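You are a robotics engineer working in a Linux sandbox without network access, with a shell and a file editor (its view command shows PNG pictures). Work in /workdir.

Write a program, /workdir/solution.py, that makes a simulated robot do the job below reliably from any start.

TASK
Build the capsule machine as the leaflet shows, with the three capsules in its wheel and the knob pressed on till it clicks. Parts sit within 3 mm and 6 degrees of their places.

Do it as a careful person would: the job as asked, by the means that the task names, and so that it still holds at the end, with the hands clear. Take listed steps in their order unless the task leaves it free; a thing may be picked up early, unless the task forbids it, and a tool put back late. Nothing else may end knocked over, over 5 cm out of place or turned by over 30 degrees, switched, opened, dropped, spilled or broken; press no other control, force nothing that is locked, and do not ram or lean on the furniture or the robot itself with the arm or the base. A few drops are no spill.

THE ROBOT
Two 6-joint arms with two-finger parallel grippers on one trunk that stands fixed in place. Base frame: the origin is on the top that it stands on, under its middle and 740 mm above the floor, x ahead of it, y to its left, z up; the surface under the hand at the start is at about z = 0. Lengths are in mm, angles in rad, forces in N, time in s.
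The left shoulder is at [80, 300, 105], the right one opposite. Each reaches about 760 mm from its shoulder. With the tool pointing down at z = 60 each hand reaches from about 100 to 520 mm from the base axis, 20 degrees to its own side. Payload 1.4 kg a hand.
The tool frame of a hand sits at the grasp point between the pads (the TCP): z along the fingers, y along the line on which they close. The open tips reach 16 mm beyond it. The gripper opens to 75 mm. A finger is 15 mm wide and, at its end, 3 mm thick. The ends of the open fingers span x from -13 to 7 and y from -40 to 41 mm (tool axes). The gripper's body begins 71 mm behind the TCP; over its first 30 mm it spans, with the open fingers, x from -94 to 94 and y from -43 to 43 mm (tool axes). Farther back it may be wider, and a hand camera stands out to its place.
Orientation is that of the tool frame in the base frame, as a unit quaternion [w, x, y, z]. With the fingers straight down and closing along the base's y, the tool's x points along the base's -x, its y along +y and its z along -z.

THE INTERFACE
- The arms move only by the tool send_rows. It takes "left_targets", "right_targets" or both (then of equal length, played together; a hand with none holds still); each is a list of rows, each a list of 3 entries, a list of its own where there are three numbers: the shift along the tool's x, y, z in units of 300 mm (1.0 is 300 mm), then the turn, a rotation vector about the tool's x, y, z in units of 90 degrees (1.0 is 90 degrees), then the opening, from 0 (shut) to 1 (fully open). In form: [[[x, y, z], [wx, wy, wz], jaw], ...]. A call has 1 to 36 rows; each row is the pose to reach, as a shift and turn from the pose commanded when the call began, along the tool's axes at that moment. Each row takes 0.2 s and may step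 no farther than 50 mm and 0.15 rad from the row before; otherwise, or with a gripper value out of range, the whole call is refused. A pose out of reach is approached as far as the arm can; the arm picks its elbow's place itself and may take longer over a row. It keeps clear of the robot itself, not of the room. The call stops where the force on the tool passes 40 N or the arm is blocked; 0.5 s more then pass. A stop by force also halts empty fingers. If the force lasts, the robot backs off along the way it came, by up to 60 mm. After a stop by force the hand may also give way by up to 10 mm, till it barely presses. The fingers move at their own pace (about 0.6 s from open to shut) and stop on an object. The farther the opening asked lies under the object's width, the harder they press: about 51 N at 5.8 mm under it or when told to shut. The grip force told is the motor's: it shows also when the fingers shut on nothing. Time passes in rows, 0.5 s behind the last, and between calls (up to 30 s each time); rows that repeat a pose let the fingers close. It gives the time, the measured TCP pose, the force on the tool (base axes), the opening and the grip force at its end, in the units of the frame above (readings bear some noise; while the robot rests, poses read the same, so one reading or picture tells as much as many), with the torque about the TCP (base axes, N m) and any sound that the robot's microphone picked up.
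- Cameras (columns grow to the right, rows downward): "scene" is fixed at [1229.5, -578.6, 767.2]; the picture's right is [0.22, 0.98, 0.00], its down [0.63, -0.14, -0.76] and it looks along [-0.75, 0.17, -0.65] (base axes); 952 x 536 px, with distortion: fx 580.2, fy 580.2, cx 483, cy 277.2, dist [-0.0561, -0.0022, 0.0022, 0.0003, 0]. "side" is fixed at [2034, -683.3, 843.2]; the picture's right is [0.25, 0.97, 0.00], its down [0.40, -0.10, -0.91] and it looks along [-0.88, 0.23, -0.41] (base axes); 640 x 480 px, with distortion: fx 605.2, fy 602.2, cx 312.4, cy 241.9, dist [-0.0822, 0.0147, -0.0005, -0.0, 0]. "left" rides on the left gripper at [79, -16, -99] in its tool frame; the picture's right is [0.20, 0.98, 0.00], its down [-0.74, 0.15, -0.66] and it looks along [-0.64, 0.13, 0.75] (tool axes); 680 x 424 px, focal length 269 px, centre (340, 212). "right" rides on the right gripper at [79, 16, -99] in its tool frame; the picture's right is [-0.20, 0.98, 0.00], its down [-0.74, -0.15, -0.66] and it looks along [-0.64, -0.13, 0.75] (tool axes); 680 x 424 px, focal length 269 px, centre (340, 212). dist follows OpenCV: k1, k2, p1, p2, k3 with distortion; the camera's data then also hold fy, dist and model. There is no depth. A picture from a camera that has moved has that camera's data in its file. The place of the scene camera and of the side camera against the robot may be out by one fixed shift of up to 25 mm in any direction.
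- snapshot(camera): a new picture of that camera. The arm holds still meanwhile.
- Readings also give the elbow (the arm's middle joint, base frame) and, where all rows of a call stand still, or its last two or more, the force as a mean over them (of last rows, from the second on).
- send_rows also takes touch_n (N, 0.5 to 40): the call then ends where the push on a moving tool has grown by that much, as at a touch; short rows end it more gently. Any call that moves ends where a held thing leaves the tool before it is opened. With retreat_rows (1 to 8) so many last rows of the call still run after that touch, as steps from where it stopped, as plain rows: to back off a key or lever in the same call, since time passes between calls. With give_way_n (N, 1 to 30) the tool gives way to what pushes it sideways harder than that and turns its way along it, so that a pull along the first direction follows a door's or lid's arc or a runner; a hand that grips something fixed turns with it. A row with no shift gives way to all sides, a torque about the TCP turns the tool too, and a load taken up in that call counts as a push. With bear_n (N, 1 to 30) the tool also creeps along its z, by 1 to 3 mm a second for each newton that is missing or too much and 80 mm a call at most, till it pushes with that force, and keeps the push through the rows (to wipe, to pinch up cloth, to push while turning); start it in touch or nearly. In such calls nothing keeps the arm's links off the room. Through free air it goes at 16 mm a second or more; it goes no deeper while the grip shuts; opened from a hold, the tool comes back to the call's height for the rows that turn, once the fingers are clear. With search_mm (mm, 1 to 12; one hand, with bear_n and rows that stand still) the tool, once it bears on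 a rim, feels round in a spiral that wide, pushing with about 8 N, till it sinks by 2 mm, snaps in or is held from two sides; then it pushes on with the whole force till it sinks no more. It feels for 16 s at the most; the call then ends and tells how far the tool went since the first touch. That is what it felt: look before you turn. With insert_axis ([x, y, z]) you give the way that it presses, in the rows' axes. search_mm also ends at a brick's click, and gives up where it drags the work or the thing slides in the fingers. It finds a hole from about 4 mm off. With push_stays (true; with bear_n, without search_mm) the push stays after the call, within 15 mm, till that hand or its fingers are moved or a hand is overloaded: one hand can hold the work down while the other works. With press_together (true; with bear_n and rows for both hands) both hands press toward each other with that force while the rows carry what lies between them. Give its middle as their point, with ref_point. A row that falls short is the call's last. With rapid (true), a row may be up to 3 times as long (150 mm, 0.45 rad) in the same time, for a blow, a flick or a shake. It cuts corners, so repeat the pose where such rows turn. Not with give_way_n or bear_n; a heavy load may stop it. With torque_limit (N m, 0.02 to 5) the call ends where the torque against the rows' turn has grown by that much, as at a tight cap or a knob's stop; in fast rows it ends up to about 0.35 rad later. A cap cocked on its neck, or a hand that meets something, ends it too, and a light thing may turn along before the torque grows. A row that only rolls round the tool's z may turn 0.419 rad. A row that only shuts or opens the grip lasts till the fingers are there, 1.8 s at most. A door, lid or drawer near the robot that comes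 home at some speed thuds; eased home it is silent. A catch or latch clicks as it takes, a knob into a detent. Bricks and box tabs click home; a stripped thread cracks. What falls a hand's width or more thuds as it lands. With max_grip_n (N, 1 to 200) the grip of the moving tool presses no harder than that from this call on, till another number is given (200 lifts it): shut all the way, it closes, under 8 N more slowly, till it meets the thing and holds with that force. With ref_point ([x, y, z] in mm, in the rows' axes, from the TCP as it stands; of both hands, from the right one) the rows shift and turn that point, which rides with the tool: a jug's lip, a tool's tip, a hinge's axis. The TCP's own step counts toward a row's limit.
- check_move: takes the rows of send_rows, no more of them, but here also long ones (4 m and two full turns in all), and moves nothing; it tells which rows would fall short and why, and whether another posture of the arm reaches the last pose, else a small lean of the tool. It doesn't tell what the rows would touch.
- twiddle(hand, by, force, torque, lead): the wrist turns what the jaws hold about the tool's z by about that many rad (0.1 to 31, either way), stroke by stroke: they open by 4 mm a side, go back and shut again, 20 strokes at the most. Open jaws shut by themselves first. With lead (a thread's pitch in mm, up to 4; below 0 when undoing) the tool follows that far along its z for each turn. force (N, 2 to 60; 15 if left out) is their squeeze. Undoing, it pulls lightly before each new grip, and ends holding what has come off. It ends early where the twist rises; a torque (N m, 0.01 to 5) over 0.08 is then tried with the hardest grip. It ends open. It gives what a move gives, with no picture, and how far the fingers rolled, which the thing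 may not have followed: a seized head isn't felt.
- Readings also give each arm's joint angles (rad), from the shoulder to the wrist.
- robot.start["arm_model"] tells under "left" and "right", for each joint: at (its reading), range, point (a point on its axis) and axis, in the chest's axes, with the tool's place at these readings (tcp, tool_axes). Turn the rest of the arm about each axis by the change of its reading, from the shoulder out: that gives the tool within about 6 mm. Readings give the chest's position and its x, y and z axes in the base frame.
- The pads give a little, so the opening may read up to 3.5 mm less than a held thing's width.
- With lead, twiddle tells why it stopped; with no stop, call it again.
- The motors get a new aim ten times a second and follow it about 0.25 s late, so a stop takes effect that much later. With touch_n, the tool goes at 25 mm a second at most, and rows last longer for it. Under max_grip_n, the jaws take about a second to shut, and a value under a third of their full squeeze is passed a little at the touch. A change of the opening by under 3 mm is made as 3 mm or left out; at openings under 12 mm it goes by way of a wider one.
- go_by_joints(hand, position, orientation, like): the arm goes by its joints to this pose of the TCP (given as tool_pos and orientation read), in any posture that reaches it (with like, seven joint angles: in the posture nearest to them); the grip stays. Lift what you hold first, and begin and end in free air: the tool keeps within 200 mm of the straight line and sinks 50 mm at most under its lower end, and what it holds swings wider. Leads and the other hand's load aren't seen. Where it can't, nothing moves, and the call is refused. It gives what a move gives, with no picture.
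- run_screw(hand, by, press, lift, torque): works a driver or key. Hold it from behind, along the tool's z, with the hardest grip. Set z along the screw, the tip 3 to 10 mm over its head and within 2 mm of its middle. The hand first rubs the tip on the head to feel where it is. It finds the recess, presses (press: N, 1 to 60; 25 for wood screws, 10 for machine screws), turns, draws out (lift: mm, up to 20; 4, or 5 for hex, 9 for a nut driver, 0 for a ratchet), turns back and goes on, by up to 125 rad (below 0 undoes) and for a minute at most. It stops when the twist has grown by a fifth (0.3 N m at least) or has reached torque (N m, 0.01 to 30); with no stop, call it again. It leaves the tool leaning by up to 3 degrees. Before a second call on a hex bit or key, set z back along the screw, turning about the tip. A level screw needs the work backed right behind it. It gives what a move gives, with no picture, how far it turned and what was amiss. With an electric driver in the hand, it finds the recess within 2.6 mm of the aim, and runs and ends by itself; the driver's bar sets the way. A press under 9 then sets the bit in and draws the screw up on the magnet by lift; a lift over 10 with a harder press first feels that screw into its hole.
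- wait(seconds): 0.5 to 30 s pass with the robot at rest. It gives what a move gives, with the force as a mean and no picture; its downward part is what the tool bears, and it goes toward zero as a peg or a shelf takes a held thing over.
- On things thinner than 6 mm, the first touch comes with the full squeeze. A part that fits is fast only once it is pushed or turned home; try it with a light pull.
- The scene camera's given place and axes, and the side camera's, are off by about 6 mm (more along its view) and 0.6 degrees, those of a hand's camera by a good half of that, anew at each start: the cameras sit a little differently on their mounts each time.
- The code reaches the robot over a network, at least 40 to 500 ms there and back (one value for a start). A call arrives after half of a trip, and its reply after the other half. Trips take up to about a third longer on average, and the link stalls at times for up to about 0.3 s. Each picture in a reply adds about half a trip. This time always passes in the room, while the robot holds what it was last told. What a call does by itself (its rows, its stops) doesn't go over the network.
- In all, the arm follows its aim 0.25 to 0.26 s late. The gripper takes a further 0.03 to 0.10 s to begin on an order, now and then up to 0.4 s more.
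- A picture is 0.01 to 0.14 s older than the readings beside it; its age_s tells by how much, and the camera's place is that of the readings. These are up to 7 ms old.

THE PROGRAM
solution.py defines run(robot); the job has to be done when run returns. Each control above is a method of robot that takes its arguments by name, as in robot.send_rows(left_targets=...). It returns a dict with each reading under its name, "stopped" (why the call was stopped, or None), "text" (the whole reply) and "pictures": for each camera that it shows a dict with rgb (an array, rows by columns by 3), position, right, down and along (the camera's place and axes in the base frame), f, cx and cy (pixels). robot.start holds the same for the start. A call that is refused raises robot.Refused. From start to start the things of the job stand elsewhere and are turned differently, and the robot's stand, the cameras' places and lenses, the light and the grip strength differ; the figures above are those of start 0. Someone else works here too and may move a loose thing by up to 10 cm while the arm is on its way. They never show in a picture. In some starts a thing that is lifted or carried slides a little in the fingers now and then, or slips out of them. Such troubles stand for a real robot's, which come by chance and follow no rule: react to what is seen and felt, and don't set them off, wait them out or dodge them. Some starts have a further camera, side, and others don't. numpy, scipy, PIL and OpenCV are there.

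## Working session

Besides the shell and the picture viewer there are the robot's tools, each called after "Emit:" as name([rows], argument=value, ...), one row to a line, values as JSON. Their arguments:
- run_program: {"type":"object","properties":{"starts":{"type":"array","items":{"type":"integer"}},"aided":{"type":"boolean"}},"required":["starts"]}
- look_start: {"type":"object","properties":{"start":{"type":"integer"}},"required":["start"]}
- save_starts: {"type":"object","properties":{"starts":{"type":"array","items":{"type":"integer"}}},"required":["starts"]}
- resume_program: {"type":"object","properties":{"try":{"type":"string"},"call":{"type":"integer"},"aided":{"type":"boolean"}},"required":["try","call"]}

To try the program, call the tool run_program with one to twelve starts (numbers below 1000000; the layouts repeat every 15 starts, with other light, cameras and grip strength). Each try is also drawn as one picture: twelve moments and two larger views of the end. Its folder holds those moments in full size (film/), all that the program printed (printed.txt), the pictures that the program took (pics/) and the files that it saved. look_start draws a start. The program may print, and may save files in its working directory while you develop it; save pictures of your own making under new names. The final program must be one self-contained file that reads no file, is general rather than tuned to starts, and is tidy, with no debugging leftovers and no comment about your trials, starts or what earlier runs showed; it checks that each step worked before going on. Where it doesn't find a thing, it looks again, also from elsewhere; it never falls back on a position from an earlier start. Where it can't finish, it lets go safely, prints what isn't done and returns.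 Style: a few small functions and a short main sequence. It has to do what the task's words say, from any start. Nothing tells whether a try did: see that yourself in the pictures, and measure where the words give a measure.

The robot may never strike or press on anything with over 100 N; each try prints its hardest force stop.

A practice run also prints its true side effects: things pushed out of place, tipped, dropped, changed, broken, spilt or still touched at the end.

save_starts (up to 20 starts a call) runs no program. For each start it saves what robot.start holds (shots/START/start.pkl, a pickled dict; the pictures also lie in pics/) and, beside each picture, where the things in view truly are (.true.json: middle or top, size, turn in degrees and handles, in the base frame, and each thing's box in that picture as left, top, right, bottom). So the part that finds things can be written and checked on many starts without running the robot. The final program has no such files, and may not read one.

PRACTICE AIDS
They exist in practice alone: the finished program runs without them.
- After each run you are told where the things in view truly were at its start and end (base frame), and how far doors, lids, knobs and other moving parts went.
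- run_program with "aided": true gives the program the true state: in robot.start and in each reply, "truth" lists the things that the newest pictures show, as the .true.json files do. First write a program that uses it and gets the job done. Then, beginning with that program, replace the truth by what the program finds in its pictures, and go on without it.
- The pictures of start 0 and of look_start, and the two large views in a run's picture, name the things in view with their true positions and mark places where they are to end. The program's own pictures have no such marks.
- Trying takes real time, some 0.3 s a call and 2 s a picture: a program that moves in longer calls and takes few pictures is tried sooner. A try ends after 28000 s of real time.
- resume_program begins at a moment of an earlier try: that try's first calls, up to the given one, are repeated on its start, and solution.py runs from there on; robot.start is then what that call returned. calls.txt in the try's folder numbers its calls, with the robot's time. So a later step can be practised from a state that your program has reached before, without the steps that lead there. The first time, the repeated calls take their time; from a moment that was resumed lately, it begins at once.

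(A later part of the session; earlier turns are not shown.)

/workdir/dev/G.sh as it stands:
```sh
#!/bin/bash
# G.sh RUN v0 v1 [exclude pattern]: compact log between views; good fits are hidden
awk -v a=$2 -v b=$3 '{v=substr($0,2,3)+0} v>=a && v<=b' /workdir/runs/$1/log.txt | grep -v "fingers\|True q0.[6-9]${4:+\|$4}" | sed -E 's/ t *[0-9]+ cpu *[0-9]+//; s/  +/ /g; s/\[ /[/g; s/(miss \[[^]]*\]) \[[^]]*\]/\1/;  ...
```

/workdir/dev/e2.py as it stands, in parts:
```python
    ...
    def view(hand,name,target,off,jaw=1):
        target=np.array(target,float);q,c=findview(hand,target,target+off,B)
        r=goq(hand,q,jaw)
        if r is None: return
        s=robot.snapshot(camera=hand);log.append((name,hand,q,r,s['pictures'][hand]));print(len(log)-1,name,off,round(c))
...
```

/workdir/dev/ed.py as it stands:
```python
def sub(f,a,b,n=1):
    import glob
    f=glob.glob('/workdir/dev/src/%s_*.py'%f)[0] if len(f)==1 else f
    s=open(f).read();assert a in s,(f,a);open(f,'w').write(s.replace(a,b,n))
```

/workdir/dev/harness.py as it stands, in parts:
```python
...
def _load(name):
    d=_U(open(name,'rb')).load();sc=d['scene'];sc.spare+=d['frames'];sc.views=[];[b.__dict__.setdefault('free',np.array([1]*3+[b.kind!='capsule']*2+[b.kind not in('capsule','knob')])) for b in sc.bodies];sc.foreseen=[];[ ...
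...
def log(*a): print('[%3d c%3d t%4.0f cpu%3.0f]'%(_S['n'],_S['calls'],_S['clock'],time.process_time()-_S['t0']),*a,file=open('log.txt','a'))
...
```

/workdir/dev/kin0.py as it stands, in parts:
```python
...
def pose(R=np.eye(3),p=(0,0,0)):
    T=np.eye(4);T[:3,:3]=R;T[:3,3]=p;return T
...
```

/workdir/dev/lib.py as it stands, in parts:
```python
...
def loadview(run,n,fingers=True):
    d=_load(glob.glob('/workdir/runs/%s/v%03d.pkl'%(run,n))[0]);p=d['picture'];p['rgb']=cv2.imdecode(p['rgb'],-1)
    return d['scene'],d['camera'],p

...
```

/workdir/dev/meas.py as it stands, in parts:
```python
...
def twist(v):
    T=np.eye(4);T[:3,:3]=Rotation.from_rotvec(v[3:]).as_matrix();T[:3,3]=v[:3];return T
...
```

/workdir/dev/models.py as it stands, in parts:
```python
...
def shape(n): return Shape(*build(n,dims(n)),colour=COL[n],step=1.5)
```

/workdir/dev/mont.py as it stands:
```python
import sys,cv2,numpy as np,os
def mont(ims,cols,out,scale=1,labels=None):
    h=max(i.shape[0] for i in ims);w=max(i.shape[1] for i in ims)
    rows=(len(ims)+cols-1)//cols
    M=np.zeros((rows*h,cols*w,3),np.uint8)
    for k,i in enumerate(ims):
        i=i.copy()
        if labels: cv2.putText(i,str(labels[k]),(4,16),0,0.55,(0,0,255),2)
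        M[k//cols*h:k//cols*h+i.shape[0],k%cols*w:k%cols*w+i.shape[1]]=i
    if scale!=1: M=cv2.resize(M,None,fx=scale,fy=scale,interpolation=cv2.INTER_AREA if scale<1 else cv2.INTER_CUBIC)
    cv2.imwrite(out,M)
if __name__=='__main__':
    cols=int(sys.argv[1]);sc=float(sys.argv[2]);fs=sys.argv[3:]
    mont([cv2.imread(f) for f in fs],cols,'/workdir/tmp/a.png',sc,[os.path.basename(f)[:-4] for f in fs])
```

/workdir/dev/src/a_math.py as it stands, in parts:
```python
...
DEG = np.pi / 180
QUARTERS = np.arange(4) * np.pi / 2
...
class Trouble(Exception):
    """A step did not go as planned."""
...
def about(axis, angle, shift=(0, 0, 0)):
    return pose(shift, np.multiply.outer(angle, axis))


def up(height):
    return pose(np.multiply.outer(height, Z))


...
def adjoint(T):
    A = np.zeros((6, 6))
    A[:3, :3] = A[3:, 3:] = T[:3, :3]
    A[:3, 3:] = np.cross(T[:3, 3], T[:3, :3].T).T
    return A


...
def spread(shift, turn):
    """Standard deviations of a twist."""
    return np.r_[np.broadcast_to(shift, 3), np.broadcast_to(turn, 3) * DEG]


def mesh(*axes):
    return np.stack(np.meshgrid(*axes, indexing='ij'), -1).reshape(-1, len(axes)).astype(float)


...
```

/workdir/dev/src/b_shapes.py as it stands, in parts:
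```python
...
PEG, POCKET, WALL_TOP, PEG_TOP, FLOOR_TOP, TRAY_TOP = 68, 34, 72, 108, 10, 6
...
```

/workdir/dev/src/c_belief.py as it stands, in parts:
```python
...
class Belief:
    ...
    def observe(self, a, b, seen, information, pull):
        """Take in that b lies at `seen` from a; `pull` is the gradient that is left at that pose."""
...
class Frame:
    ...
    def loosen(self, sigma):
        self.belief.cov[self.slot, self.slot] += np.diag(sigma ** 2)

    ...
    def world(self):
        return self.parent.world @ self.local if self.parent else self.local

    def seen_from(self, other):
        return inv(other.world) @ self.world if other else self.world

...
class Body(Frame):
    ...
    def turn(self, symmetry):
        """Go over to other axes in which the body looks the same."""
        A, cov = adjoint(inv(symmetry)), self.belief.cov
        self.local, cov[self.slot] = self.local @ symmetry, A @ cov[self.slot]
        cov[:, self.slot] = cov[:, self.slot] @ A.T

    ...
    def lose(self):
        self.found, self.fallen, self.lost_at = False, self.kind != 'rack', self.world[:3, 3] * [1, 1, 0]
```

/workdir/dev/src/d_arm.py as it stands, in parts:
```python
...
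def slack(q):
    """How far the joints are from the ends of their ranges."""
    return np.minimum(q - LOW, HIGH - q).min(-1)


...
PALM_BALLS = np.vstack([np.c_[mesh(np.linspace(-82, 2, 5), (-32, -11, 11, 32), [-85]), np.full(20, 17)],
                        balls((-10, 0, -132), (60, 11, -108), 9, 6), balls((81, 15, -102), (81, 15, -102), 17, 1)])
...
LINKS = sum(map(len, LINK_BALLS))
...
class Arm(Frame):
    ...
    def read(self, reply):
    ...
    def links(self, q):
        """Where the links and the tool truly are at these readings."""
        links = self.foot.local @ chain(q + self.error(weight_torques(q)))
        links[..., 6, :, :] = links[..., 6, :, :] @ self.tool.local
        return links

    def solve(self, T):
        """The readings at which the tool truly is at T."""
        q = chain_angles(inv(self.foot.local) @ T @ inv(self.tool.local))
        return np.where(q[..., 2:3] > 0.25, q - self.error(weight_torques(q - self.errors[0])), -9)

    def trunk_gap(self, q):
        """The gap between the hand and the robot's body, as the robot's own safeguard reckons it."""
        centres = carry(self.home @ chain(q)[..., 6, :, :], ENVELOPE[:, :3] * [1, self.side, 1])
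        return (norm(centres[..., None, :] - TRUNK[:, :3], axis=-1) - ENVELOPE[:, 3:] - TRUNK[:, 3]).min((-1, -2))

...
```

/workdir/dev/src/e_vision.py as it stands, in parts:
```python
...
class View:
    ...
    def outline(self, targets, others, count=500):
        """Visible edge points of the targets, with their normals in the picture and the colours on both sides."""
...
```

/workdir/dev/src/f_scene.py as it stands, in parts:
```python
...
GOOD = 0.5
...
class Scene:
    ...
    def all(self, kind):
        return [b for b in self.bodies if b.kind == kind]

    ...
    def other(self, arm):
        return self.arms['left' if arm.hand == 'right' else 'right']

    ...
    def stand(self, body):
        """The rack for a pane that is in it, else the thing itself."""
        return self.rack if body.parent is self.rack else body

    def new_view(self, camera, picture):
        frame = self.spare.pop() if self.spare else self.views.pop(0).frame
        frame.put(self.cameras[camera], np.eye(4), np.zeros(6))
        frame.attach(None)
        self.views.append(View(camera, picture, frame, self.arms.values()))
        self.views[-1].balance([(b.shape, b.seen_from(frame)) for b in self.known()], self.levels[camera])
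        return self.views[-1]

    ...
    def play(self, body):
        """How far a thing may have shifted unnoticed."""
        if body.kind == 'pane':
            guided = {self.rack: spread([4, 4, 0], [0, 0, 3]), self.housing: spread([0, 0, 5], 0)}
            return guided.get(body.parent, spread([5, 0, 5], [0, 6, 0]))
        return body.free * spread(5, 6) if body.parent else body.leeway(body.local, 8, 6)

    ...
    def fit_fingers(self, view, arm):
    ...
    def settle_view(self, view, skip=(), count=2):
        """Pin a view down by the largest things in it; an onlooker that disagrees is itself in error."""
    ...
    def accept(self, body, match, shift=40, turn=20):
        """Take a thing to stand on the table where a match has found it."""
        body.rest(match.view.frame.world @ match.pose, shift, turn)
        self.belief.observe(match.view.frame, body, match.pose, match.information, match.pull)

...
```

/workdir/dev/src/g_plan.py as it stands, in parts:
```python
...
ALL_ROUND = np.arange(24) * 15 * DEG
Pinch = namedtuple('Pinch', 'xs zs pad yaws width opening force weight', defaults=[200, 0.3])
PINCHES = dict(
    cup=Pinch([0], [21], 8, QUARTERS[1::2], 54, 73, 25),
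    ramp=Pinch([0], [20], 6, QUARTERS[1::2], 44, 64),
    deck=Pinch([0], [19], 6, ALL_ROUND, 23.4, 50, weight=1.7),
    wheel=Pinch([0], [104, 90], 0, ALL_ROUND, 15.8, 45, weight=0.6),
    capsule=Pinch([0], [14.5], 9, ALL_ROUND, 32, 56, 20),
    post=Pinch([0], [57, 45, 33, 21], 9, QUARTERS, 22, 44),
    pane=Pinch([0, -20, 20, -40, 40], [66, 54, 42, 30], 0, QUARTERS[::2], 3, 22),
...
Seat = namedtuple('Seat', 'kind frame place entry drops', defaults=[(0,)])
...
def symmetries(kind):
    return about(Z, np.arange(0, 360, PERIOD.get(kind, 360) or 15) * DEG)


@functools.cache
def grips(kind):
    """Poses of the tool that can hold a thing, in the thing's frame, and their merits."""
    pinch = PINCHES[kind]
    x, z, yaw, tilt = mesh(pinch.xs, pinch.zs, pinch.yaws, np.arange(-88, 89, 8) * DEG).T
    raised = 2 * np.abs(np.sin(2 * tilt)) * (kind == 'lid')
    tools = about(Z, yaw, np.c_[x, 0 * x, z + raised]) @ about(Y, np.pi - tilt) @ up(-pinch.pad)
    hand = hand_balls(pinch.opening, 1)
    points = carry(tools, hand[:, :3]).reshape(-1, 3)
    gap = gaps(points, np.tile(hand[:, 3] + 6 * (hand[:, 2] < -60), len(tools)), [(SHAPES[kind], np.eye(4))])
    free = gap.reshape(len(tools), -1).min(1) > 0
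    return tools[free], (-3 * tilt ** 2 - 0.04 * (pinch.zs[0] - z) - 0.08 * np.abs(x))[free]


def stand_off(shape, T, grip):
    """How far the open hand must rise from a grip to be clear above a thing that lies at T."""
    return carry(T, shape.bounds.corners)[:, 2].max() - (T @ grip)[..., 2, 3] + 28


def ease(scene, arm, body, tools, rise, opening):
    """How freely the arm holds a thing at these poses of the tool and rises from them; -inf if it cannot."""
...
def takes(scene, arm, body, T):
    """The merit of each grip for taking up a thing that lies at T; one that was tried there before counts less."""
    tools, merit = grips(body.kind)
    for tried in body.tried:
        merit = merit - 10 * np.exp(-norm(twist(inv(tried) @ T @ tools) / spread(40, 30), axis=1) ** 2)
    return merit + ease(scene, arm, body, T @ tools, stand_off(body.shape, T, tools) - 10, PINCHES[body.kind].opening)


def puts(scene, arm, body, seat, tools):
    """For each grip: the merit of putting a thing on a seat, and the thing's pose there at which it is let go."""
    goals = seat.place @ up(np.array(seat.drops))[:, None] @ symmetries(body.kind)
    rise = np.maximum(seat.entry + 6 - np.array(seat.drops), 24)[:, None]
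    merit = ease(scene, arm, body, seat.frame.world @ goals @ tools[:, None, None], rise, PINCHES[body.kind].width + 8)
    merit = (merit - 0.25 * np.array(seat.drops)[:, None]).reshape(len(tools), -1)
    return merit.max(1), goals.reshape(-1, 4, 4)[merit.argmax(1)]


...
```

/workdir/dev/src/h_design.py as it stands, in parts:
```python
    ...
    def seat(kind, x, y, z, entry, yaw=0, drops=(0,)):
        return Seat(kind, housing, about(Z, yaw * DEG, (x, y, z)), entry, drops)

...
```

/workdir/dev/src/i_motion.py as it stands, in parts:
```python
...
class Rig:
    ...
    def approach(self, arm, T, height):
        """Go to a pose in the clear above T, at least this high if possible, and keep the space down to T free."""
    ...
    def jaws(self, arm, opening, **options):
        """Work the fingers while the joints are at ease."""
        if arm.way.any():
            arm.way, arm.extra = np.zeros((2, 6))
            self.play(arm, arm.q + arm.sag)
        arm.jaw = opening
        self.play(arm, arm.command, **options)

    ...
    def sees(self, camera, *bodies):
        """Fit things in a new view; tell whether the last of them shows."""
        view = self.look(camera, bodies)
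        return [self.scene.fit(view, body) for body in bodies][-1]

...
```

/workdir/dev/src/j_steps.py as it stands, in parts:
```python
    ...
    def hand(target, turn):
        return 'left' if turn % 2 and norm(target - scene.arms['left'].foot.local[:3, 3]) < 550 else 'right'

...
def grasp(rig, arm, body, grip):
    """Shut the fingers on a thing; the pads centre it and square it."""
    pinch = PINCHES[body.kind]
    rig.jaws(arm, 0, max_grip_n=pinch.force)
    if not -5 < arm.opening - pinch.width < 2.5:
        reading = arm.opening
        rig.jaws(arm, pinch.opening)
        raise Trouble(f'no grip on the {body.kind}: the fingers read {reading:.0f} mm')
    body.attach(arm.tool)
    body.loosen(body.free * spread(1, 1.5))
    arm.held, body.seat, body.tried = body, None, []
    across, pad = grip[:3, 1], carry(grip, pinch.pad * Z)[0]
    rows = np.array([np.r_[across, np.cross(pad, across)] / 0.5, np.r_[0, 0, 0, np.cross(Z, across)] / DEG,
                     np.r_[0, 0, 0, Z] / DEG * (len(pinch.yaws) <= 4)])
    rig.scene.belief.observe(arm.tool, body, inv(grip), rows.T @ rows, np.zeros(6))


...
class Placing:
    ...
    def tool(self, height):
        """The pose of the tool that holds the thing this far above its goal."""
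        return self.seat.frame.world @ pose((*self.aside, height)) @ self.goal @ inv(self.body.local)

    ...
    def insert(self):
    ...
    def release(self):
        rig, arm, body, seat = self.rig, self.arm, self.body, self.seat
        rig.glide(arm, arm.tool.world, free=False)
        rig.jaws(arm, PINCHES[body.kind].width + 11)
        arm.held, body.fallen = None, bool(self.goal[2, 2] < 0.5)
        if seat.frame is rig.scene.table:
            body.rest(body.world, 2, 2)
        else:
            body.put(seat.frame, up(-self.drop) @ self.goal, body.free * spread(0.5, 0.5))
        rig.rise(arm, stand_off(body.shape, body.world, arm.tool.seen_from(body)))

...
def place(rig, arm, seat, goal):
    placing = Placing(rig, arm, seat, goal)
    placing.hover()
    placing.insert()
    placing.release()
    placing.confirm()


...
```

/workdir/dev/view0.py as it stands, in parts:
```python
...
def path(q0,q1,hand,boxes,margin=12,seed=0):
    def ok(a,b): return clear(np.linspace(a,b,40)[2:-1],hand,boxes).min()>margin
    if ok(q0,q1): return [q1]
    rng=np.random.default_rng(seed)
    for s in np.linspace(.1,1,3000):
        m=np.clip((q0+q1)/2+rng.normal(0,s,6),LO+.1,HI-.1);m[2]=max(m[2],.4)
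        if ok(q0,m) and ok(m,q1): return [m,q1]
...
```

```bash
cd /workdir && python - <<'E'
import sys;sys.path.insert(0,'dev')
from ed import sub
sub('g',"""    other = scene.other(arm)
    for posture in""","""    other, sizes = scene.other(arm), sizes + np.tile(elbow_room(len(radii) + 4)[4:], len(links))
    for posture in""")
sub('g',"""        near = np.nonzero(((points > others.min(0) - 130) & (points < others.max(0) + 130)).all(1))[0]
""","""        reach = reach + elbow_room(len(reach))
        near = np.nonzero(((points > others.min(0) - 170) & (points < others.max(0) + 170)).all(1))[0]
""")
sub('g',"""def clearance(""","""def elbow_room(count):
    \"\"\"For an arm's balls: the further room that the robot keeps between its elbow and the other arm.\"\"\"
    return 45 * (np.abs(np.arange(count) - 8.5) < 2)


def clearance(""")
sub('g',"'kind frame place entry drops', defaults=[(0,)])","'kind frame place entry drops detour', defaults=[(0,), 0])")
sub('h',"""drops=(0,)):
        return Seat(kind, housing, about(Z, yaw * DEG, (x, y, z)), entry, drops)""","""drops=(0,), detour=0):
        return Seat(kind, housing, about(Z, yaw * DEG, (x, y, z)), entry, drops, detour)""")
sub('h',"TRAY_TOP, 7)]","TRAY_TOP, 7, detour=-12)]")
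sub('h',"0, -45, FLOOR_TOP, 9)]","0, -44.7, FLOOR_TOP, 14, detour=13)]")
sub('j',"""        \"\"\"The pose of the tool that holds the thing this far above its goal.\"\"\"
        return self.seat.frame.world @ pose((*self.aside, height)) @ self.goal""","""        \"\"\"The pose of the tool that holds the thing this far above its goal, clear of a wall's top beside it.\"\"\"
        detour = self.seat.detour * np.clip((height - self.mouth - 10) / 30, 0, 1) * Y
        return self.seat.frame.world @ pose(np.r_[self.aside, height] + detour) @ self.goal""")
sub('j',"rig.approach(self.arm, self.tool(0), self.mouth + 16)","rig.approach(self.arm, up(-80) @ self.tool(80), self.mouth + 16)")
E
cat > tmp/p1.py <<'E'
exec(open('/workdir/dev/lib.py').read())
for run,call in(('030_start152',1282),('030_start161',741)):
    c=max(int(f.split('/c')[-1][:-4]) for f in glob.glob('/workdir/runs/%s/c*.pkl'%run) if int(f.split('/c')[-1][:-4])<=call)
    sc=_load('/workdir/runs/%s/c%03d.pkl'%(run,c))['scene']
    b=[p for p in sc.all('post') if not p.seat][-1];print(run,c,twist(b.world)[:3],np.arctan2(b.world[1,0],b.world[0,0])/DEG,'rack',sc.rack.world[:2,3],[a.foot.local[:3,3] for a in sc.arms.values()])
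    tools=grips('post')[0]
    for a in sc.arms.values():
        q=a.solve(b.world@tools);s=slack(q);ok=s>-.05
        g=clearance(sc,a,q[ok],44,[b,sc.other(a)],floor=-10);t=a.trunk_gap(q[ok]);m=takes(sc,a,b,b.world)[ok]
        print(a.hand,ok.sum())
        for k in np.argsort(-np.minimum(g,s[ok]*100))[:5]: print('  ',(b.world@tools)[ok][k][:3,2],tools[ok][k][2,3].round(),(q[ok][k]/DEG).round(),'sl %.2f gap %.0f trunk %.0f m %.0f'%(s[ok][k],g[k],t[k],m[k]))
E
python tmp/p1.py; grep -n "^LOW\|^HIGH" dev/src/d_arm.py; bash dev/G.sh 030_start152 369 372 "view\|None" | head -20
```

```text
030_start152 1281 [  40.67 -184.08    0.  ] 35.14780324532929 rack [ 233.89 -147.78] [array([  70.13, -306.58,  105.05]), array([ 68.58, 299.97, 104.55])]
right 174
   [-0.23 -0.16 -0.96] 66.0 [ 75. -16. 136.  71.  -8.  37.] sl 0.26 gap 2 trunk 0 m -16
   [-0.33 -0.23 -0.91] 65.0 [ 71.  -8. 134.  73. -12.  32.] sl 0.22 gap 0 trunk 3 m -inf
   [-0.11 -0.08 -0.99] 66.0 [ 80. -23. 137.  70.  -3.  43.] sl 0.28 gap -0 trunk -2 m -inf
   [-0.23 -0.16 -0.96] 54.0 [ 75. -15. 138.  68.  -8.  37.] sl 0.31 gap -0 trunk -2 m -inf
   [-0.11 -0.08 -0.99] 54.0 [ 80. -22. 140.  67.  -3.  43.] sl 0.34 gap -3 trunk -5 m -inf
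left 107
   [ 0.37 -0.53 -0.77] 28.0 [-101.   28.   97.   19.  -25.  -36.] sl 0.82 gap 8 trunk 23 m -inf
   [ 0.37 -0.53 -0.77] 40.0 [-101.   27.   96.   22.  -25.  -36.] sl 0.82 gap 2 trunk 23 m -inf
   [-0.68 -0.48 -0.56] 62.0 [-81.  28.  95.  22.  52.  52.] sl 0.63 gap -4 trunk -6 m -inf
   [ 0.31 -0.43 -0.85] 29.0 [-99.  32.  88.  31. -19. -37.] sl 0.86 gap -5 trunk 10 m -inf
   [-0.33 -0.23 -0.91] 65.0 [ -83.   31.   85.   48.   21. -118.] sl -0.01 gap -5 trunk -7 m -inf
030_start161 741 [  34.29 -187.06    0.  ] 29.37770533379354 rack [ 253.56 -135.52] [array([  52.76, -306.17,  106.03]), array([ 62.7 , 296.86, 103.52])]
right 175
   [-0.35 -0.2  -0.91] 65.0 [ 64. -10. 135.  75. -14.  31.] sl 0.19 gap -7 trunk -9 m -inf
   [-0.35 -0.2  -0.91] 53.0 [ 64.  -8. 137.  72. -14.  31.] sl 0.24 gap -9 trunk -11 m -inf
   [-0.35 -0.2  -0.91] 29.0 [ 65.  -5. 141.  65. -14.  31.] sl 0.36 gap -9 trunk -11 m -inf
   [-0.35 -0.2  -0.91] 41.0 [ 65.  -7. 139.  69. -14.  31.] sl 0.30 gap -10 trunk -12 m -inf
   [-0.24 -0.14 -0.96] 66.0 [ 68. -18. 137.  74. -10.  36.] sl 0.21 gap -10 trunk -12 m -inf
left 125
   [-0.83 -0.47 -0.31] 60.0 [-75.  32. 100.  12.  68.  51.] sl 0.35 gap -1 trunk -3 m -inf
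   [ 0.32 -0.56 -0.77] 28.0 [-99.  27.  98.  20. -23. -30.] sl 0.85 gap -2 trunk 12 m -inf
   [-0.78 -0.44 -0.44] 61.0 [-77.  32.  93.  26.  60.  58.] sl 0.48 gap -2 trunk -4 m -inf
   [ 0.32 -0.56 -0.77] 40.0 [-99.  26.  97.  22. -23. -30.] sl 0.85 gap -3 trunk 17 m -inf
   [-0.35 -0.2  -0.91] 65.0 [ -81.   35.   79.   56.   21. -112.] sl 0.10 gap -3 trunk -5 m -inf
5:LOW = np.array([-2.583, -1.536, 0.52, -1.536, -1.536, -2.059])
6:HIGH = np.array([2.583, 2.059, 3.054, 1.5, 1.536, 2.059])
369,1282 PLAN post3 right merit 8 tilt 16 grip [2 0 66] to table 489.8 -378.3 0 0 0 -120
369,1286 move l 590 to [337 361 356] miss [0.3 1 0.4] F [1 -1 3]
369,1288 move r 359 to [43 -182 122] miss [1.6 -1.7 -0.7] F [2 1 1]
370,1289 housing True q0.57 n117 s0.8 | -0.5 -0.6 0.5 -0.3 0 -0.2
370,1289 knob False q0.06 n25 s0.6 | 0 0 0 0 0 0
370,1290 move r 13 to [42 -184 108] miss [-1.1 -0.8 1.1] F [2 1 1]
371,1291 housing True q0.58 n115 s1.4 | 0.2 -0.4 -0.5 -0.1 -0.1 0
371,1291 post3 False q0.48 n149 s1.1 | 0 0 0 0 0 0
371,1291 TROUBLE the post is not where it was
371,1292 move r 6 to [41 -185 115] miss [-0.6 -0.2 -1.5] F [2 -1 -2]
371,1293 move l 30 to [337 362 387] miss [0.1 1.4 1.8] F [-1 -1 -3]
371,1295 move r 514 to [260 -490 464] miss [-0.5 -0.2 -0.5] F [-0 1 -2]
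371,1296 move l 31 to [337 361 356] miss [-0.5 -0.8 -0.4] F [1 -0 2]
371,1296 ADVANCE post
```

```bash
cd /workdir && cat > tmp/p2.py <<'E'
exec(open('/workdir/dev/lib.py').read())
for run,call in(('030_start152',1297),('030_start161',741)):
    c=max(int(f.split('/c')[-1][:-4]) for f in glob.glob('/workdir/runs/%s/c*.pkl'%run) if int(f.split('/c')[-1][:-4])<=call)
    sc=_load('/workdir/runs/%s/c%03d.pkl'%(run,c))['scene']
    b=[p for p in sc.all('post') if not p.seat][-1];print(run)
    for a in sc.arms.values():
      for roll in (0,-8,8,-16,16):
        o=[]
        for dy in (-45,-30,-15,0,15,30):
            z,yaw,tilt=mesh([72,57,45,33,21],QUARTERS+dy*DEG,np.arange(-88,89,4)*DEG).T
            tools=about(Z,yaw,np.c_[0*z,0*z,z])@about(X,roll*DEG)@about(Y,np.pi-tilt)@up(-9)
            m=ease(sc,a,b,b.world@tools,stand_off(b.shape,b.world,tools)-10,44);k=m.argmax()
            q=a.solve(b.world@tools[k])
            o.append('%4.0f(z%d t%3.0f q5%4.0f)'%(m[k],z[k],tilt[k]/DEG,q[5]/DEG) if np.isfinite(m[k]) else '-')
        print(a.hand[0],roll,*o)
E
python tmp/p2.py
```

```text
030_start152
r 0   24(z72 t  8 q5  18)    6(z72 t -4 q5   4) -  -10(z72 t-12 q5  41)   15(z72 t -4 q5  36)   24(z72 t 12 q5  34)
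r -8   23(z72 t 12 q5  28)   11(z72 t  4 q5  13) -   -3(z72 t -4 q5  53)   14(z72 t  4 q5  48)   21(z72 t 20 q5  48)
r 8   16(z72 t -8 q5   5)   -4(z72 t-16 q5  -5) -    0(z72 t -4 q5 -25)   17(z72 t  4 q5 -39)   24(z72 t  4 q5  21)
r -16   19(z72 t 16 q5  38)   18(z72 t  4 q5  21)   -6(z72 t -4 q5  10) -    2(z72 t 16 q5  63)   14(z72 t 20 q5  54)
r 16   -6(z72 t-16 q5  -5) -  -16(z72 t -8 q5 -22)    4(z72 t  0 q5 -34)    9(z72 t 12 q5 -51)   21(z72 t  0 q5  10)
l 0 - - - -   23(z72 t 60 q5  31)   24(z45 t 60 q5  17)
l -8 - - - -   16(z72 t 56 q5  30)   24(z45 t 60 q5  12)
l 8 - - -   12(z72 t 60 q5  53)   23(z57 t 60 q5  35)   24(z45 t 60 q5  22)
l -16    5(z72 t 52 q5  -2) -   11(z72 t-28 q5-100) -    4(z72 t 56 q5  27)   23(z57 t 56 q5  10)
l 16 - - -   22(z72 t 60 q5  55)   24(z45 t 60 q5  39)   24(z45 t 56 q5  28)
030_start161
r 0   20(z72 t  8 q5  17)   -6(z72 t -8 q5   2) - -   -5(z72 t  0 q5 -31)   11(z72 t  0 q5  25)
r -8   20(z72 t 12 q5  27)    7(z72 t  0 q5  11) - -   -9(z72 t -4 q5  41)    9(z72 t  8 q5  38)
r 8    6(z72 t -4 q5   4) - -  -18(z72 t -4 q5 -26)   -2(z72 t  0 q5 -38)    8(z72 t -4 q5  15)
r -16   16(z72 t 16 q5  37)    9(z72 t  8 q5  21) - - -    2(z72 t 12 q5  47)
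r 16 - - -  -10(z72 t  0 q5 -35)  -10(z72 t 12 q5 -52)    2(z72 t -8 q5   5)
l 0   12(z72 t 56 q5  10) - -   -1(z72 t 76 q5  46)   23(z72 t 64 q5  34)   24(z57 t 60 q5  21)
l -8   13(z72 t 56 q5   5) - -   11(z72 t-28 q5-112)   22(z72 t 72 q5  21)   24(z57 t 56 q5  19)
l 8   13(z72 t 76 q5  12) - -    9(z72 t 64 q5  59)   23(z72 t 60 q5  40)   24(z45 t 60 q5  26)
l -16   18(z72 t 52 q5   2) -   10(z72 t-24 q5 -95)   18(z72 t-28 q5-112)   21(z72 t 76 q5   9)   23(z57 t 56 q5  15)
l 16   15(z72 t 76 q5  19) - -   19(z72 t 56 q5  62)   24(z57 t 56 q5  44)   24(z45 t 56 q5  31)
```

```bash
cd /workdir && python - <<'E'
import sys;sys.path.insert(0,'dev')
from ed import sub
sub('g',"post=Pinch([0], [57, 45, 33, 21], 9, QUARTERS, 22, 44)","post=Pinch([0], [57, 70, 45, 33, 21], 9, mesh(QUARTERS, np.radians([0, 30, 45, 60])).sum(1), 22, 44)")
sub('g',"""@functools.cache
def grips""","""def bulge(kind, grip):
    \"\"\"How much wider a thing is in this grip than across its flats; a post may be held by its corners.\"\"\"
    return (kind == 'post') * PINCHES[kind].width * (np.abs(grip[..., :2, 1]).sum(-1) - 1)


@functools.cache
def grips""")
sub('g',"""    return tools[free], (-3 * tilt ** 2 - 0.04 * (pinch.zs[0] - z) - 0.08 * np.abs(x))[free]""",
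"""    return tools[free], -(3 * tilt ** 2 + 0.04 * np.abs(pinch.zs[0] - z) + 0.08 * np.abs(x) + bulge(kind, tools))[free]""")
sub('g',"""    merit = ease(scene, arm, body, seat.frame.world @ goals @ tools[:, None, None], rise, PINCHES[body.kind].width + 8)
""","""    firm = (bulge(body.kind, tools) < 4) | (seat.frame is scene.table)
    merit = np.full((len(tools), *goals.shape[:2]), -np.inf)
    merit[firm] = ease(scene, arm, body, seat.frame.world @ goals @ tools[firm, None, None], rise,
                       PINCHES[body.kind].width + 8)
""")
sub('j',"""    pinch = PINCHES[body.kind]
    rig.jaws(arm, 0, max_grip_n=pinch.force)
    if not -5 < arm.opening - pinch.width < 2.5:""","""    pinch, wider = PINCHES[body.kind], bulge(body.kind, grip)
    rig.jaws(arm, 0, max_grip_n=pinch.force)
    if not -5 < arm.opening - pinch.width < 2.5 + wider:""")
sub('j',"/ DEG * (len(pinch.yaws) <= 4)])","/ DEG * (pinch.yaws is not ALL_ROUND and wider < 1)])")
sub('j',"rig.jaws(arm, PINCHES[body.kind].width + 11)","rig.jaws(arm, max(arm.opening, PINCHES[body.kind].width) + 11)")
E
python dev/show.py 030_start152 2 1.5 370:170,60,340,300o 371:170,60,340,300o; bash dev/G.sh 030_start162 272 279 "view\|None\|move" | head -30;  bash dev/G.sh 030_start162 321 326 "view\|None" | head -24
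```

```text
272,879 WATCH pane -1.9 0.7 91.9 0 0.3 -0.6 | m84 
274,884 WATCH pane 0.9 0.1 92.0 0.1 -0.2 0.2 | m84 
274,900 SINK pane 0.3 -0.1 1.2 -0.2 0.1 0 | m84 
276,902 pane2 True q0.38 n45 s1.2 | 0 -1.6 2.4 -0.2 -0.1 0.1
276,902 WATCH pane -0.5 0 2.6 -0.3 0.5 0.1 | m84 
276,906 RELEASE pane 0 0 0 0 0 0 | m84 
277,907 pane2 True q0.56 n103 s0.2 | 0 -0.1 -0.1 0.1 0 0
277,907 ADVANCE pane
278,908 PLAN pane3 right merit 34 tilt 8 grip [40 0 66] to rack 0 -75.0 10 0 0 0
321,1045 move r 8 to [578 -273 22] miss [0.1 2.4 0.3] F [0 0 2]
321,1046 move r 2 to [578 -273 22] miss [2.4 0.1 2.4] F [4 1 1]
321,1047 move r 3 to [578 -273 22] miss [2.2 -0.3 1.1] F [1 1 4]
321,1048 move r 2 to [578 -273 22] miss [1.9 1.4 1.8] F [5 1 1]
321,1049 move r 3 to [578 -273 22] miss [1.2 -1 0.6] F [2 0 2]
322,1051 move r 2 to [578 -273 22] miss [0.9 0.6 1 ] F [-3 -0 1]
322,1053 GRASP off -1.2 0.7 -0.2 -0.1 -0.3 -0.1 -> -1.3 0.3 -0.6 -0.4 -0.2 -0.1
322,1054 said ['stopped in row 11 (right hand): the held thing left the tool; the commanded pose is now the measured one
322,1055 TROUBLE the right hand has lost its load
322,1056 move r 30 to [583 -270 105] miss [-0.1 0.1 -3 ] F [0 0 -2]
322,1057 move l 30 to [334 353 378] miss [5 1 -1.8] F [-0 0 -3]
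322,1059 move r 539 to [240 -489 455] miss [-1.4 3.9 1.4] F [1 1 -3]
322,1060 move l 27 to [334 355 348] miss [5.2 0.9 -5.8] F [2 -0 4]
322,1060 ADVANCE lid
324,1064 move r 418 to [482 -227 237] miss [1.6 -2.1 -3.2] F [-1 -0 1]
325,1065 find lid True 586.3 -272.9 0.1 -0.1 -0.1 43.6
325,1065 PLAN lid right merit 49 tilt 40 grip [-4 4 22] to housing 0 0 164.0 0 0 -90
325,1069 move r 216 to [581 -272 46] miss [-1.1 3.3 -0.4] F [0 -0 1]
326,1071 move r 16 to [581 -274 31] miss [-1.5 0.3 -1.1] F [-1 -0 1]
326,1072 move r 2 to [581 -274 31] miss [1.6 -0.3 0.6] F [4 0 1]
```

View /workdir/tmp/a.png

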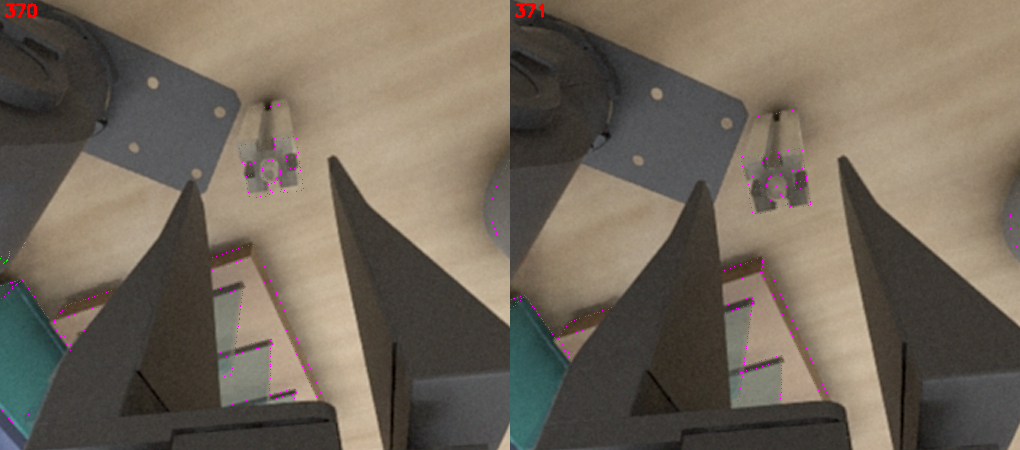

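```bash
cd /workdir && python - <<'E'
import sys;sys.path.insert(0,'dev')
from ed import sub
sub('f',"def match(self, view, body, shift=np.zeros(6), slid=0):","def match(self, view, body, shift=np.zeros(6), slip=np.eye(4)):")
sub('f',"body.seen_from(view.frame) @ up(-slid),","body.seen_from(view.frame) @ slip,")
sub('f',"""    def fit(self, view, body):
        \"\"\"Refine a thing's pose from a view; None if too little of it shows, else whether it is there.\"\"\"
        match = self.match(view, body)
        if match.doubtful:
            shift, held = self.play(body), any(arm.held is body for arm in self.arms.values())
            luck = 0.5 * np.count_nonzero(shift) / match.count
            for slid in (0, 14, 28, 42) if held else (0,):
                again = self.match(view, body, shift, slid)
                if again.count > 0.7 * match.count and again.score - luck > max(match.score + 0.06, 0.6):
                    self.stand(body).loosen(shift + spread(slid * Z, 0))
                    match = again
        if match.quality > GOOD:
            self.belief.observe(view.frame, body, match.pose, match.information, match.pull)
        return None if match.count < 20 else bool(match.quality > GOOD)
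""","""    def slips(self, body):
        \"\"\"The ways in which a held thing may have slid or swung between the pads.\"\"\"
        if all(arm.held is not body for arm in self.arms.values()):
            return []
        pad = inv(body.local) @ up(PINCHES[body.kind].pad)
        swings = pad @ about(Y, np.radians([18, -18, 36, -36, 54, -54])) @ inv(pad)
        return [*up([-14, -28, -42, 14]), *(swings if body.kind != 'capsule' else [])]

    def fit(self, view, body):
        \"\"\"Refine a thing's pose from a view; tell whether it is there, or None if the view cannot tell.\"\"\"
        match = self.match(view, body)
        if match.doubtful:
            shift = self.play(body)
            others = [(self.match(view, body, shift, slip), slip) for slip in [np.eye(4), *self.slips(body)]]
            worth = [m.score - (0.5 * np.count_nonzero(shift) + 2 * (k > 0)) / m.count if m.count > 0.6 * match.count else 0
                     for k, (m, _) in enumerate(others)]
            if max(worth) > max(match.score + 0.06, 0.6):
                match, slip = others[np.argmax(worth)]
                body.turn(slip)
                self.stand(body).loosen(shift)
        if match.quality > GOOD:
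            self.belief.observe(view.frame, body, match.pose, match.information, match.pull)
        faint = body.kind in ('post', 'pane') and 0.4 < match.quality <= GOOD
        return None if match.count < 20 or faint else bool(match.quality > GOOD)
""")
sub('f',"""            self.accept(body, match, 10, 6)
        return bool(match)""","""            self.accept(body, match, 10, 6)
        return bool(match) or body.kind == 'post' and self.fit(view, body)""")
sub('c','''"""Go over to other axes in which the body looks the same."""
        A, cov = adjoint(inv(symmetry)), self.belief.cov
        self.local, cov[self.slot] = self.local @ symmetry, A @ cov[self.slot]''','''"""Move the body's axes by a known amount, such as one of its symmetries."""
        A, cov = adjoint(inv(motion)), self.belief.cov
        self.local, cov[self.slot] = self.local @ motion, A @ cov[self.slot]''')
sub('c',"def turn(self, symmetry)","def turn(self, motion)")
sub('j',"""            self.rig.sees(camera, *self.watched)
""","""            self.rig.sees(camera, *self.watched)
        if norm(twist(self.grip @ self.body.local)[3:5] * self.body.free[3]) > 14 * DEG:
            raise Trouble(f'the {self.body.kind} has swung in the fingers')
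""")
sub('j',"""        self.drop = goal[2, 3] - seat.place[2, 3]
""","""        self.drop, self.grip = goal[2, 3] - seat.place[2, 3], inv(arm.held.local)
""")
E
grep -n "def rebuilt" -A14 dev/lib.py | cut -c1-200; grep -n "def loadview" -A8 dev/lib.py | cut -c1-220; bash dev/G.sh 030_start153 270 278 "view\|None\|move" | head -30; grep "pane\|rack" runs/030_start153/log.txt | grep "fit v27[1-5]" | sed -E 's/.*fit//; s/ +/ /g'
```

```text
72:def rebuilt(run,n,back=7):
73-    """State just before view n+1, with the last views rebuilt."""
74-    d=_load('/workdir/runs/%s/v%03d.pkl'%(run,n+1));sc=d['scene'];fr=d['frames'][-back:];sc.spare=sc.spare[:-len(d['frames'])]
75-    for k,f in enumerate(fr):
76-        m=n-len(fr)+1+k;s0,cam,p=loadview(run,m);v=s0.new_view(cam,p)
77-        if cam!='scene' and not s0.arms[cam].held: s0.fit_fingers(v,s0.arms[cam])
78-        v.frame,v.n,v.rgb=f,m,p['rgb'];sc.views.append(v)
79-    return sc
56:def loadview(run,n,fingers=True):
57-    d=_load(glob.glob('/workdir/runs/%s/v%03d.pkl'%(run,n))[0]);p=d['picture'];p['rgb']=cv2.imdecode(p['rgb'],-1)
58-    return d['scene'],d['camera'],p
59-
60-def runtruth(run):
61-    return load(run.split('start')[1])[1]
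62-def replay(run,upto=None):
63-    """Scene after the survey, with its views rebuilt."""
64-    sc=_load('/workdir/runs/%s/survey.pkl'%run)['scene']
270,894 PLAN pane3 left merit 33 tilt 64 grip [-20 0 66] to housing 0 -68.0 108.0 0 0 180
271,904 ADVANCE pane
272,905 PLAN pane2 left merit 33 tilt 64 grip [-20 0 66] to housing 0 -68.0 108.0 0 0 180
274,913 housing True q0.56 n101 s0.5 | -0.4 -0.2 1.1 0.2 0.1 0.1
274,913 lid False q0.67 n20 s1.7 | 0 0 0 0 0 0
274,913 knob False q0.32 n70 s1.5 | 0 0 0 0 0 0
274,913 pane2 True q0.59 n92 s0.9 | -4.2 0.2 0.1 0.1 0 0.2
275,919 knob False q0.27 n66 s1.2 | 0 0 0 0 0 0
275,919 pane2 False q0.35 n133 s4.1 | 0 0 0 0 0 0
275,919 TROUBLE the pane is not where it was
275,924 ADVANCE pane
278,929 rack True q0.57 n272 s1.6 | 1.7 0.7 0.3 0 0.1 0
278,929 find rack True 215.1 -150.1 0 0 0 -52.3
278,929 PLAN pane1 left merit 33 tilt 64 grip [-20 0 66] to housing 0 -68.0 108.0 0 0 180
 v271 pane3 True q0.79 n76 s3.5 | -12.9 8.4 0.0 -0.5 -0.0 10.2
 v273 pane2 True q0.63 n75 s4.2 | 1.0 1.4 -0.0 -1.3 0.0 1.9
 v274 pane2 True q0.59 n92 s0.9 | -4.2 0.2 0.1 0.1 0.0 0.2
 v275 pane2 False q0.35 n133 s4.1 | 0.0 -0.0 0.0 -0.0 -0.0 -0.0
```

```bash
cd /workdir && cat > tmp/p3.py <<'E'
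exec(open('/workdir/dev/lib.py').read())
for n in (31,32,33,34):
    sc,cam,p=loadview('030_start158',n);v=sc.new_view(cam,p);b=sc.arms['right'].held;sc.settle_view(v,[b]);L=b.local;t=time.time()
    print(n,cam,sc.fit(v,b),twist(inv(L)@b.local)/spread(1,1),round(time.time()-t,1))
E
python tmp/p3.py; python dev/show.py 030_start153 2 1.1 271o 275o
```

```text
31 right True [ 0.5  12.05  6.81 37.35 -1.45  0.88] 0.4
32 left True [-3.9  12.26  5.25 37.45 -2.12  0.36] 0.3
33 right True [ 0.6  12.    6.85 37.35 -1.48  1.01] 0.4
34 left True [-3.68 12.59  5.84 37.15 -2.59  0.31] 0.3
```

View /workdir/tmp/a.png

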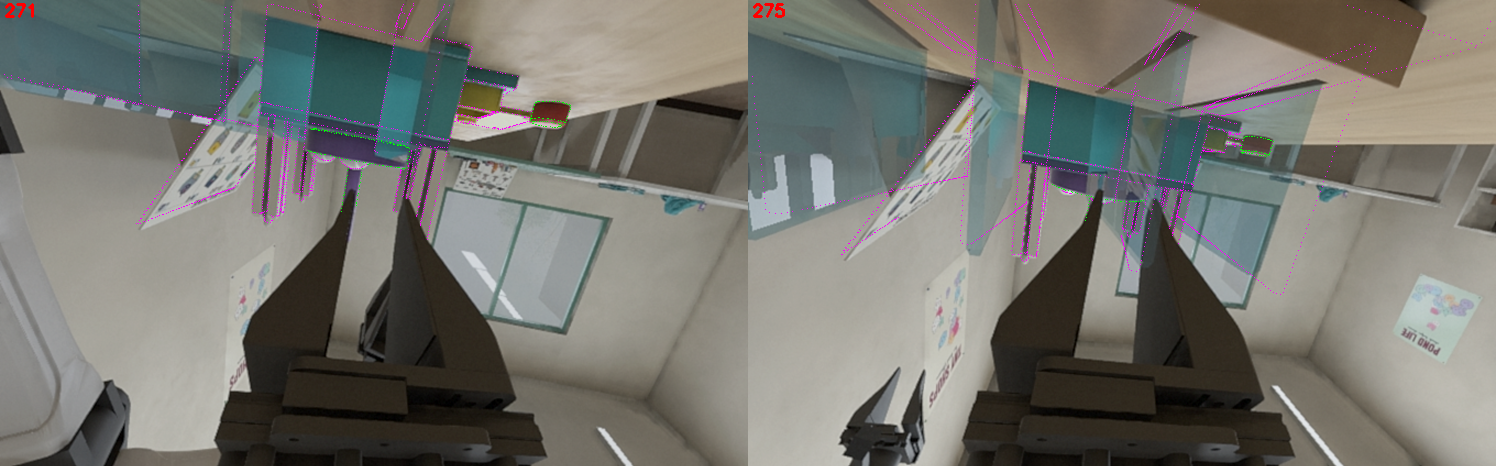

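```bash
cd /workdir && python - <<'E'
import sys;sys.path.insert(0,'dev')
from ed import sub
sub('f',"""        match = self.match(view, body)
        if match.doubtful:""","""        if body.parent is self.rack:
            self.fit(view, self.rack)
        match = self.match(view, body)
        if match.doubtful:""")
sub('f',"self.stand(body).loosen(shift)","body.loosen(shift)")
sub('f',"self.rack: spread([4, 4, 0], [0, 0, 3])","self.rack: spread([1, 0, 0], [1, 0, 0])")
sub('f','''    def stand(self, body):
        """The rack for a pane that is in it, else the thing itself."""
        return self.rack if body.parent is self.rack else body

''','')
sub('j',"rig.scene.stand(body).lose()","(body.parent if body.parent is rig.scene.rack else body).lose()")
E
cat > tmp/p4.py <<'E'
exec(open('/workdir/dev/lib.py').read())
import re
for run in sorted(glob.glob('runs/02[56]*')+glob.glob('runs/030*')):
  o=[]
  for n,k in sorted(set(re.findall(r'fit v(\d+) +pane(\d)',open(run+'/log.txt').read()))):
    try: sc,cam,p=loadview(run[5:],int(n))
    except Exception: continue
    b=sc.all('pane')[int(k)]
    if b.parent is not sc.rack: continue
    v=sc.new_view(cam,p);sc.fit_fingers(v,sc.arms[cam]);sc.settle_view(v,[b]);L=b.seen_from(v.frame)
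    r=sc.fit(v,b);e=twist(inv(L)@b.seen_from(v.frame))/spread(1,1)
    o.append('.' if r and norm(e)<3 else ' %s:%s%s '%(n,r,e[[0,1,5]].round(0)))
  if o: print(run[5:],''.join(o))
E
python tmp/p4.py
```

```text
025_start31 ....... 266:False[ 0.  0. -0.] ..... 322:False[ 1. -1. -0.] ........
025_start44  259:True[3. 2. 0.] . 261:True[-0. -1. -0.] ... 276:True[-2. -1. -0.] ..... 300:True[ 0. -0. -0.] . 302:True[ 2. -1. -0.] .
026_start63 ......... 236:True[ 2. -1. -0.]  237:True[ 2.  0. -0.] .....
026_start65 .....................
026_start66 ............ 241:True[ 3. -1.  0.] ...
030_start153  271:None[0. 0. 0.] . 274:True[-4.  0.  0.]  275:False[0. 0. 0.] .. 281:True[-3. -0.  0.] ... 297:True[ 2. -2.  0.]  298:True[-1.  4.  0.]  310:True[-2.  2. -1.] ... 325:True[ 4. -0.  1.]  326:True[ 5. -1.  0.]  327:True[ 4. -2. -0.]  328:True[ 3.  2. -0.] 
030_start159 .... 259:True[-3.  1.  0.] ...........
030_start162 ........ 262:True[ 3. -0.  0.] ....... 300:True[-3. -1. -0.] ....
030_start163  258:None[ 0.  0. -0.] ... 263:False[0. 0. 0.]  276:True[-2. -4. -1.] ...........
030_start70 ........ 308:True[-0. -5.  0.] ... 323:True[1. 1. 1.] ...
```

```bash
cd /workdir && bash dev/G.sh 030_start161 176 177 "view\|None" | head -12; python dev/near.py 030_start161 590 591 592; bash dev/G.sh 030_start70 103 104 "view\|None" | head -9;  bash dev/G.sh 030_start163 18 19 "view\|None" | tail -12 | head -7; bash dev/G.sh 030_start163 226 227 "view\|None" | head
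```

```text
176,584 ADVANCE post
177,585 PLAN post0 right merit 37 tilt 48 grip [-7 0 51] to housing 68.0 68.0 80 0 0 90
177,588 move r 25 to [528 -191 166] miss [1.4 0.7 1.3] F [-4 -2 -2]
177,592 TROUBLE the right arm is held up F[7 -16 11] dq[-3.2 -2.6 -2.2 3.9 16 3.5]
177,593 move r 30 to [204 -102 197] miss [8.3 -29.9 -1.8] F [3 -9 -2]
177,594 move l 30 to [340 -77 235] miss [-6.2 16.6 -22.4] F [-1 6 -7]
177,597 move r 473 to [242 -502 474] miss [-1.2 1.8 1 ] F [0 0 -0]
177,599 move l 444 to [339 352 363] miss [0 0.3 2.9] F [-0 -0 -0]
177,599 ADVANCE post
590 right [24. 32. 60. 64. 44. 56.] other 46 15 | wheel palm38 19 @[  2. -11. -85.]; wheel fing98 16 @[  5. -32. -35.]
591 right [ 82. -30. 133.  42.  50.  40.] other 23 111 | 
592 right [ 82. -30. 133.  42.  50.  40.] other 23 111 | 
103,361 move r 15 to [621 -571 118] miss [0.4 1.4 3.2] F [6 -6 -0]
103,362 move r 4 to [621 -571 118] miss [0.2 1.3 -5.3] F [-2 3 0]
103,363 move r 5 to [621 -571 118] miss [-0.9 0.6 -6 ] F [-1 2 0]
103,364 move r 6 to [621 -571 118] miss [-0.6 0.2 -4.7] F [-5 4 0]
103,365 move r 5 to [621 -571 118] miss [0.2 1.2 0.1] F [-5 4 0]
104,366 TROUBLE out of reach for the right arm
104,367 move r 30 to [621 -570 148] miss [-0.2 0.1 6.6] F [1 -0 -3]
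104,368 move l 30 to [331 355 385] miss [1.3 0.5 -0.5] F [-0 -1 -4]
104,370 move r 496 to [244 -486 469] miss [-3.1 2.3 0.5] F [1 0 2]
19,62 cup True q0.47 n147 s1.5 | 3.5 4.7 3.0 -2.4 0 1.5
19,62 WATCH cup 6.8 3.8 88.4 -2.3 1.4 1.2 | m7 
19,62 TROUBLE out of reach for the right arm
19,63 move l 30 to [386 -45 112] miss [-0.8 0.6 -2.8] F [-0 1 -2]
19,65 move l 472 to [334 357 351] miss [0.2 1.7 0.8] F [-0 -1 -2]
19,65 ADVANCE cup
226,722 ADVANCE post
227,723 PLAN post2 right merit 50 tilt 24 grip [-0 -4 65] to housing 68.0 68.0 80 0 0 180
227,725 TROUBLE no clear way for the right arm
227,727 move l 613 to [336 358 353] miss [-2 -2.3 2.1] F [1 0 -1]
227,729 move r 423 to [52 -81 125] miss [-0.2 -0.9 -1 ] F [-0 1 1]
```

```bash
cd /workdir && cat > tmp/p5.py <<'E'
exec(open('/workdir/dev/lib.py').read())
P=np.loadtxt('runs/030_start161/plays.txt');sc=_load('runs/030_start161/c584.pkl')['scene'];R,L=sc.arms.values()
for r in P[(P[:,0]>=588)&(P[:,0]<=594)]: print(int(r[0]),int(r[1]),r[3:9].round(),r[9:15].round(),r[15:21].round())
O,S=L.outline();print(L.opening,(L.q/DEG).round(),LINKS,len(PALM_BALLS))
r=P[P[:,0]==591][0];q=r[15:21]*DEG
for qq in (q,q+np.array([-3.2,-2.6,-2.2,3.9,16,3.5])*DEG,q-np.array([-3.2,-2.6,-2.2,3.9,16,3.5])*DEG):
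    C,Rr=R.outline(R.links(qq),44);d=cdist(C,O)-Rr[:,None]-S;i,j=np.unravel_index(d.argmin(),d.shape);print(d.min().round(),i,j,C[i],O[j])
E
python tmp/p5.py
```

```text
588 1 [24. 32. 68. 58. 44. 56.] [24. 31. 68. 58. 44. 56.] [24. 32. 60. 64. 44. 56.]
591 1 [24. 32. 60. 64. 44. 56.] [24. 33. 60. 65. 44. 56.] [ 82. -30. 133.  42.  50.  40.]
593 1 [ 81. -32. 133.  44.  55.  41.] [ 82. -31. 133.  42.  50.  40.] [ 80. -33. 127.  55.  60.  40.]
594 -1 [-54.   8.  90.  36. -14. -60.] [-54.   8.  88.  28. -15. -67.] [-54.   9.  83.  47. -16. -57.]
64.6 [-53.   7.  90.  28. -15. -66.] 21 27
23.0 111 47 [ 184.82 -113.24  266.  ] [230.57 -96.45 276.91]
18.0 73 47 [192.44 -92.57 254.35] [230.57 -96.45 276.91]
52.0 21 47 [154.92 -84.42 237.04] [230.57 -96.45 276.91]
```

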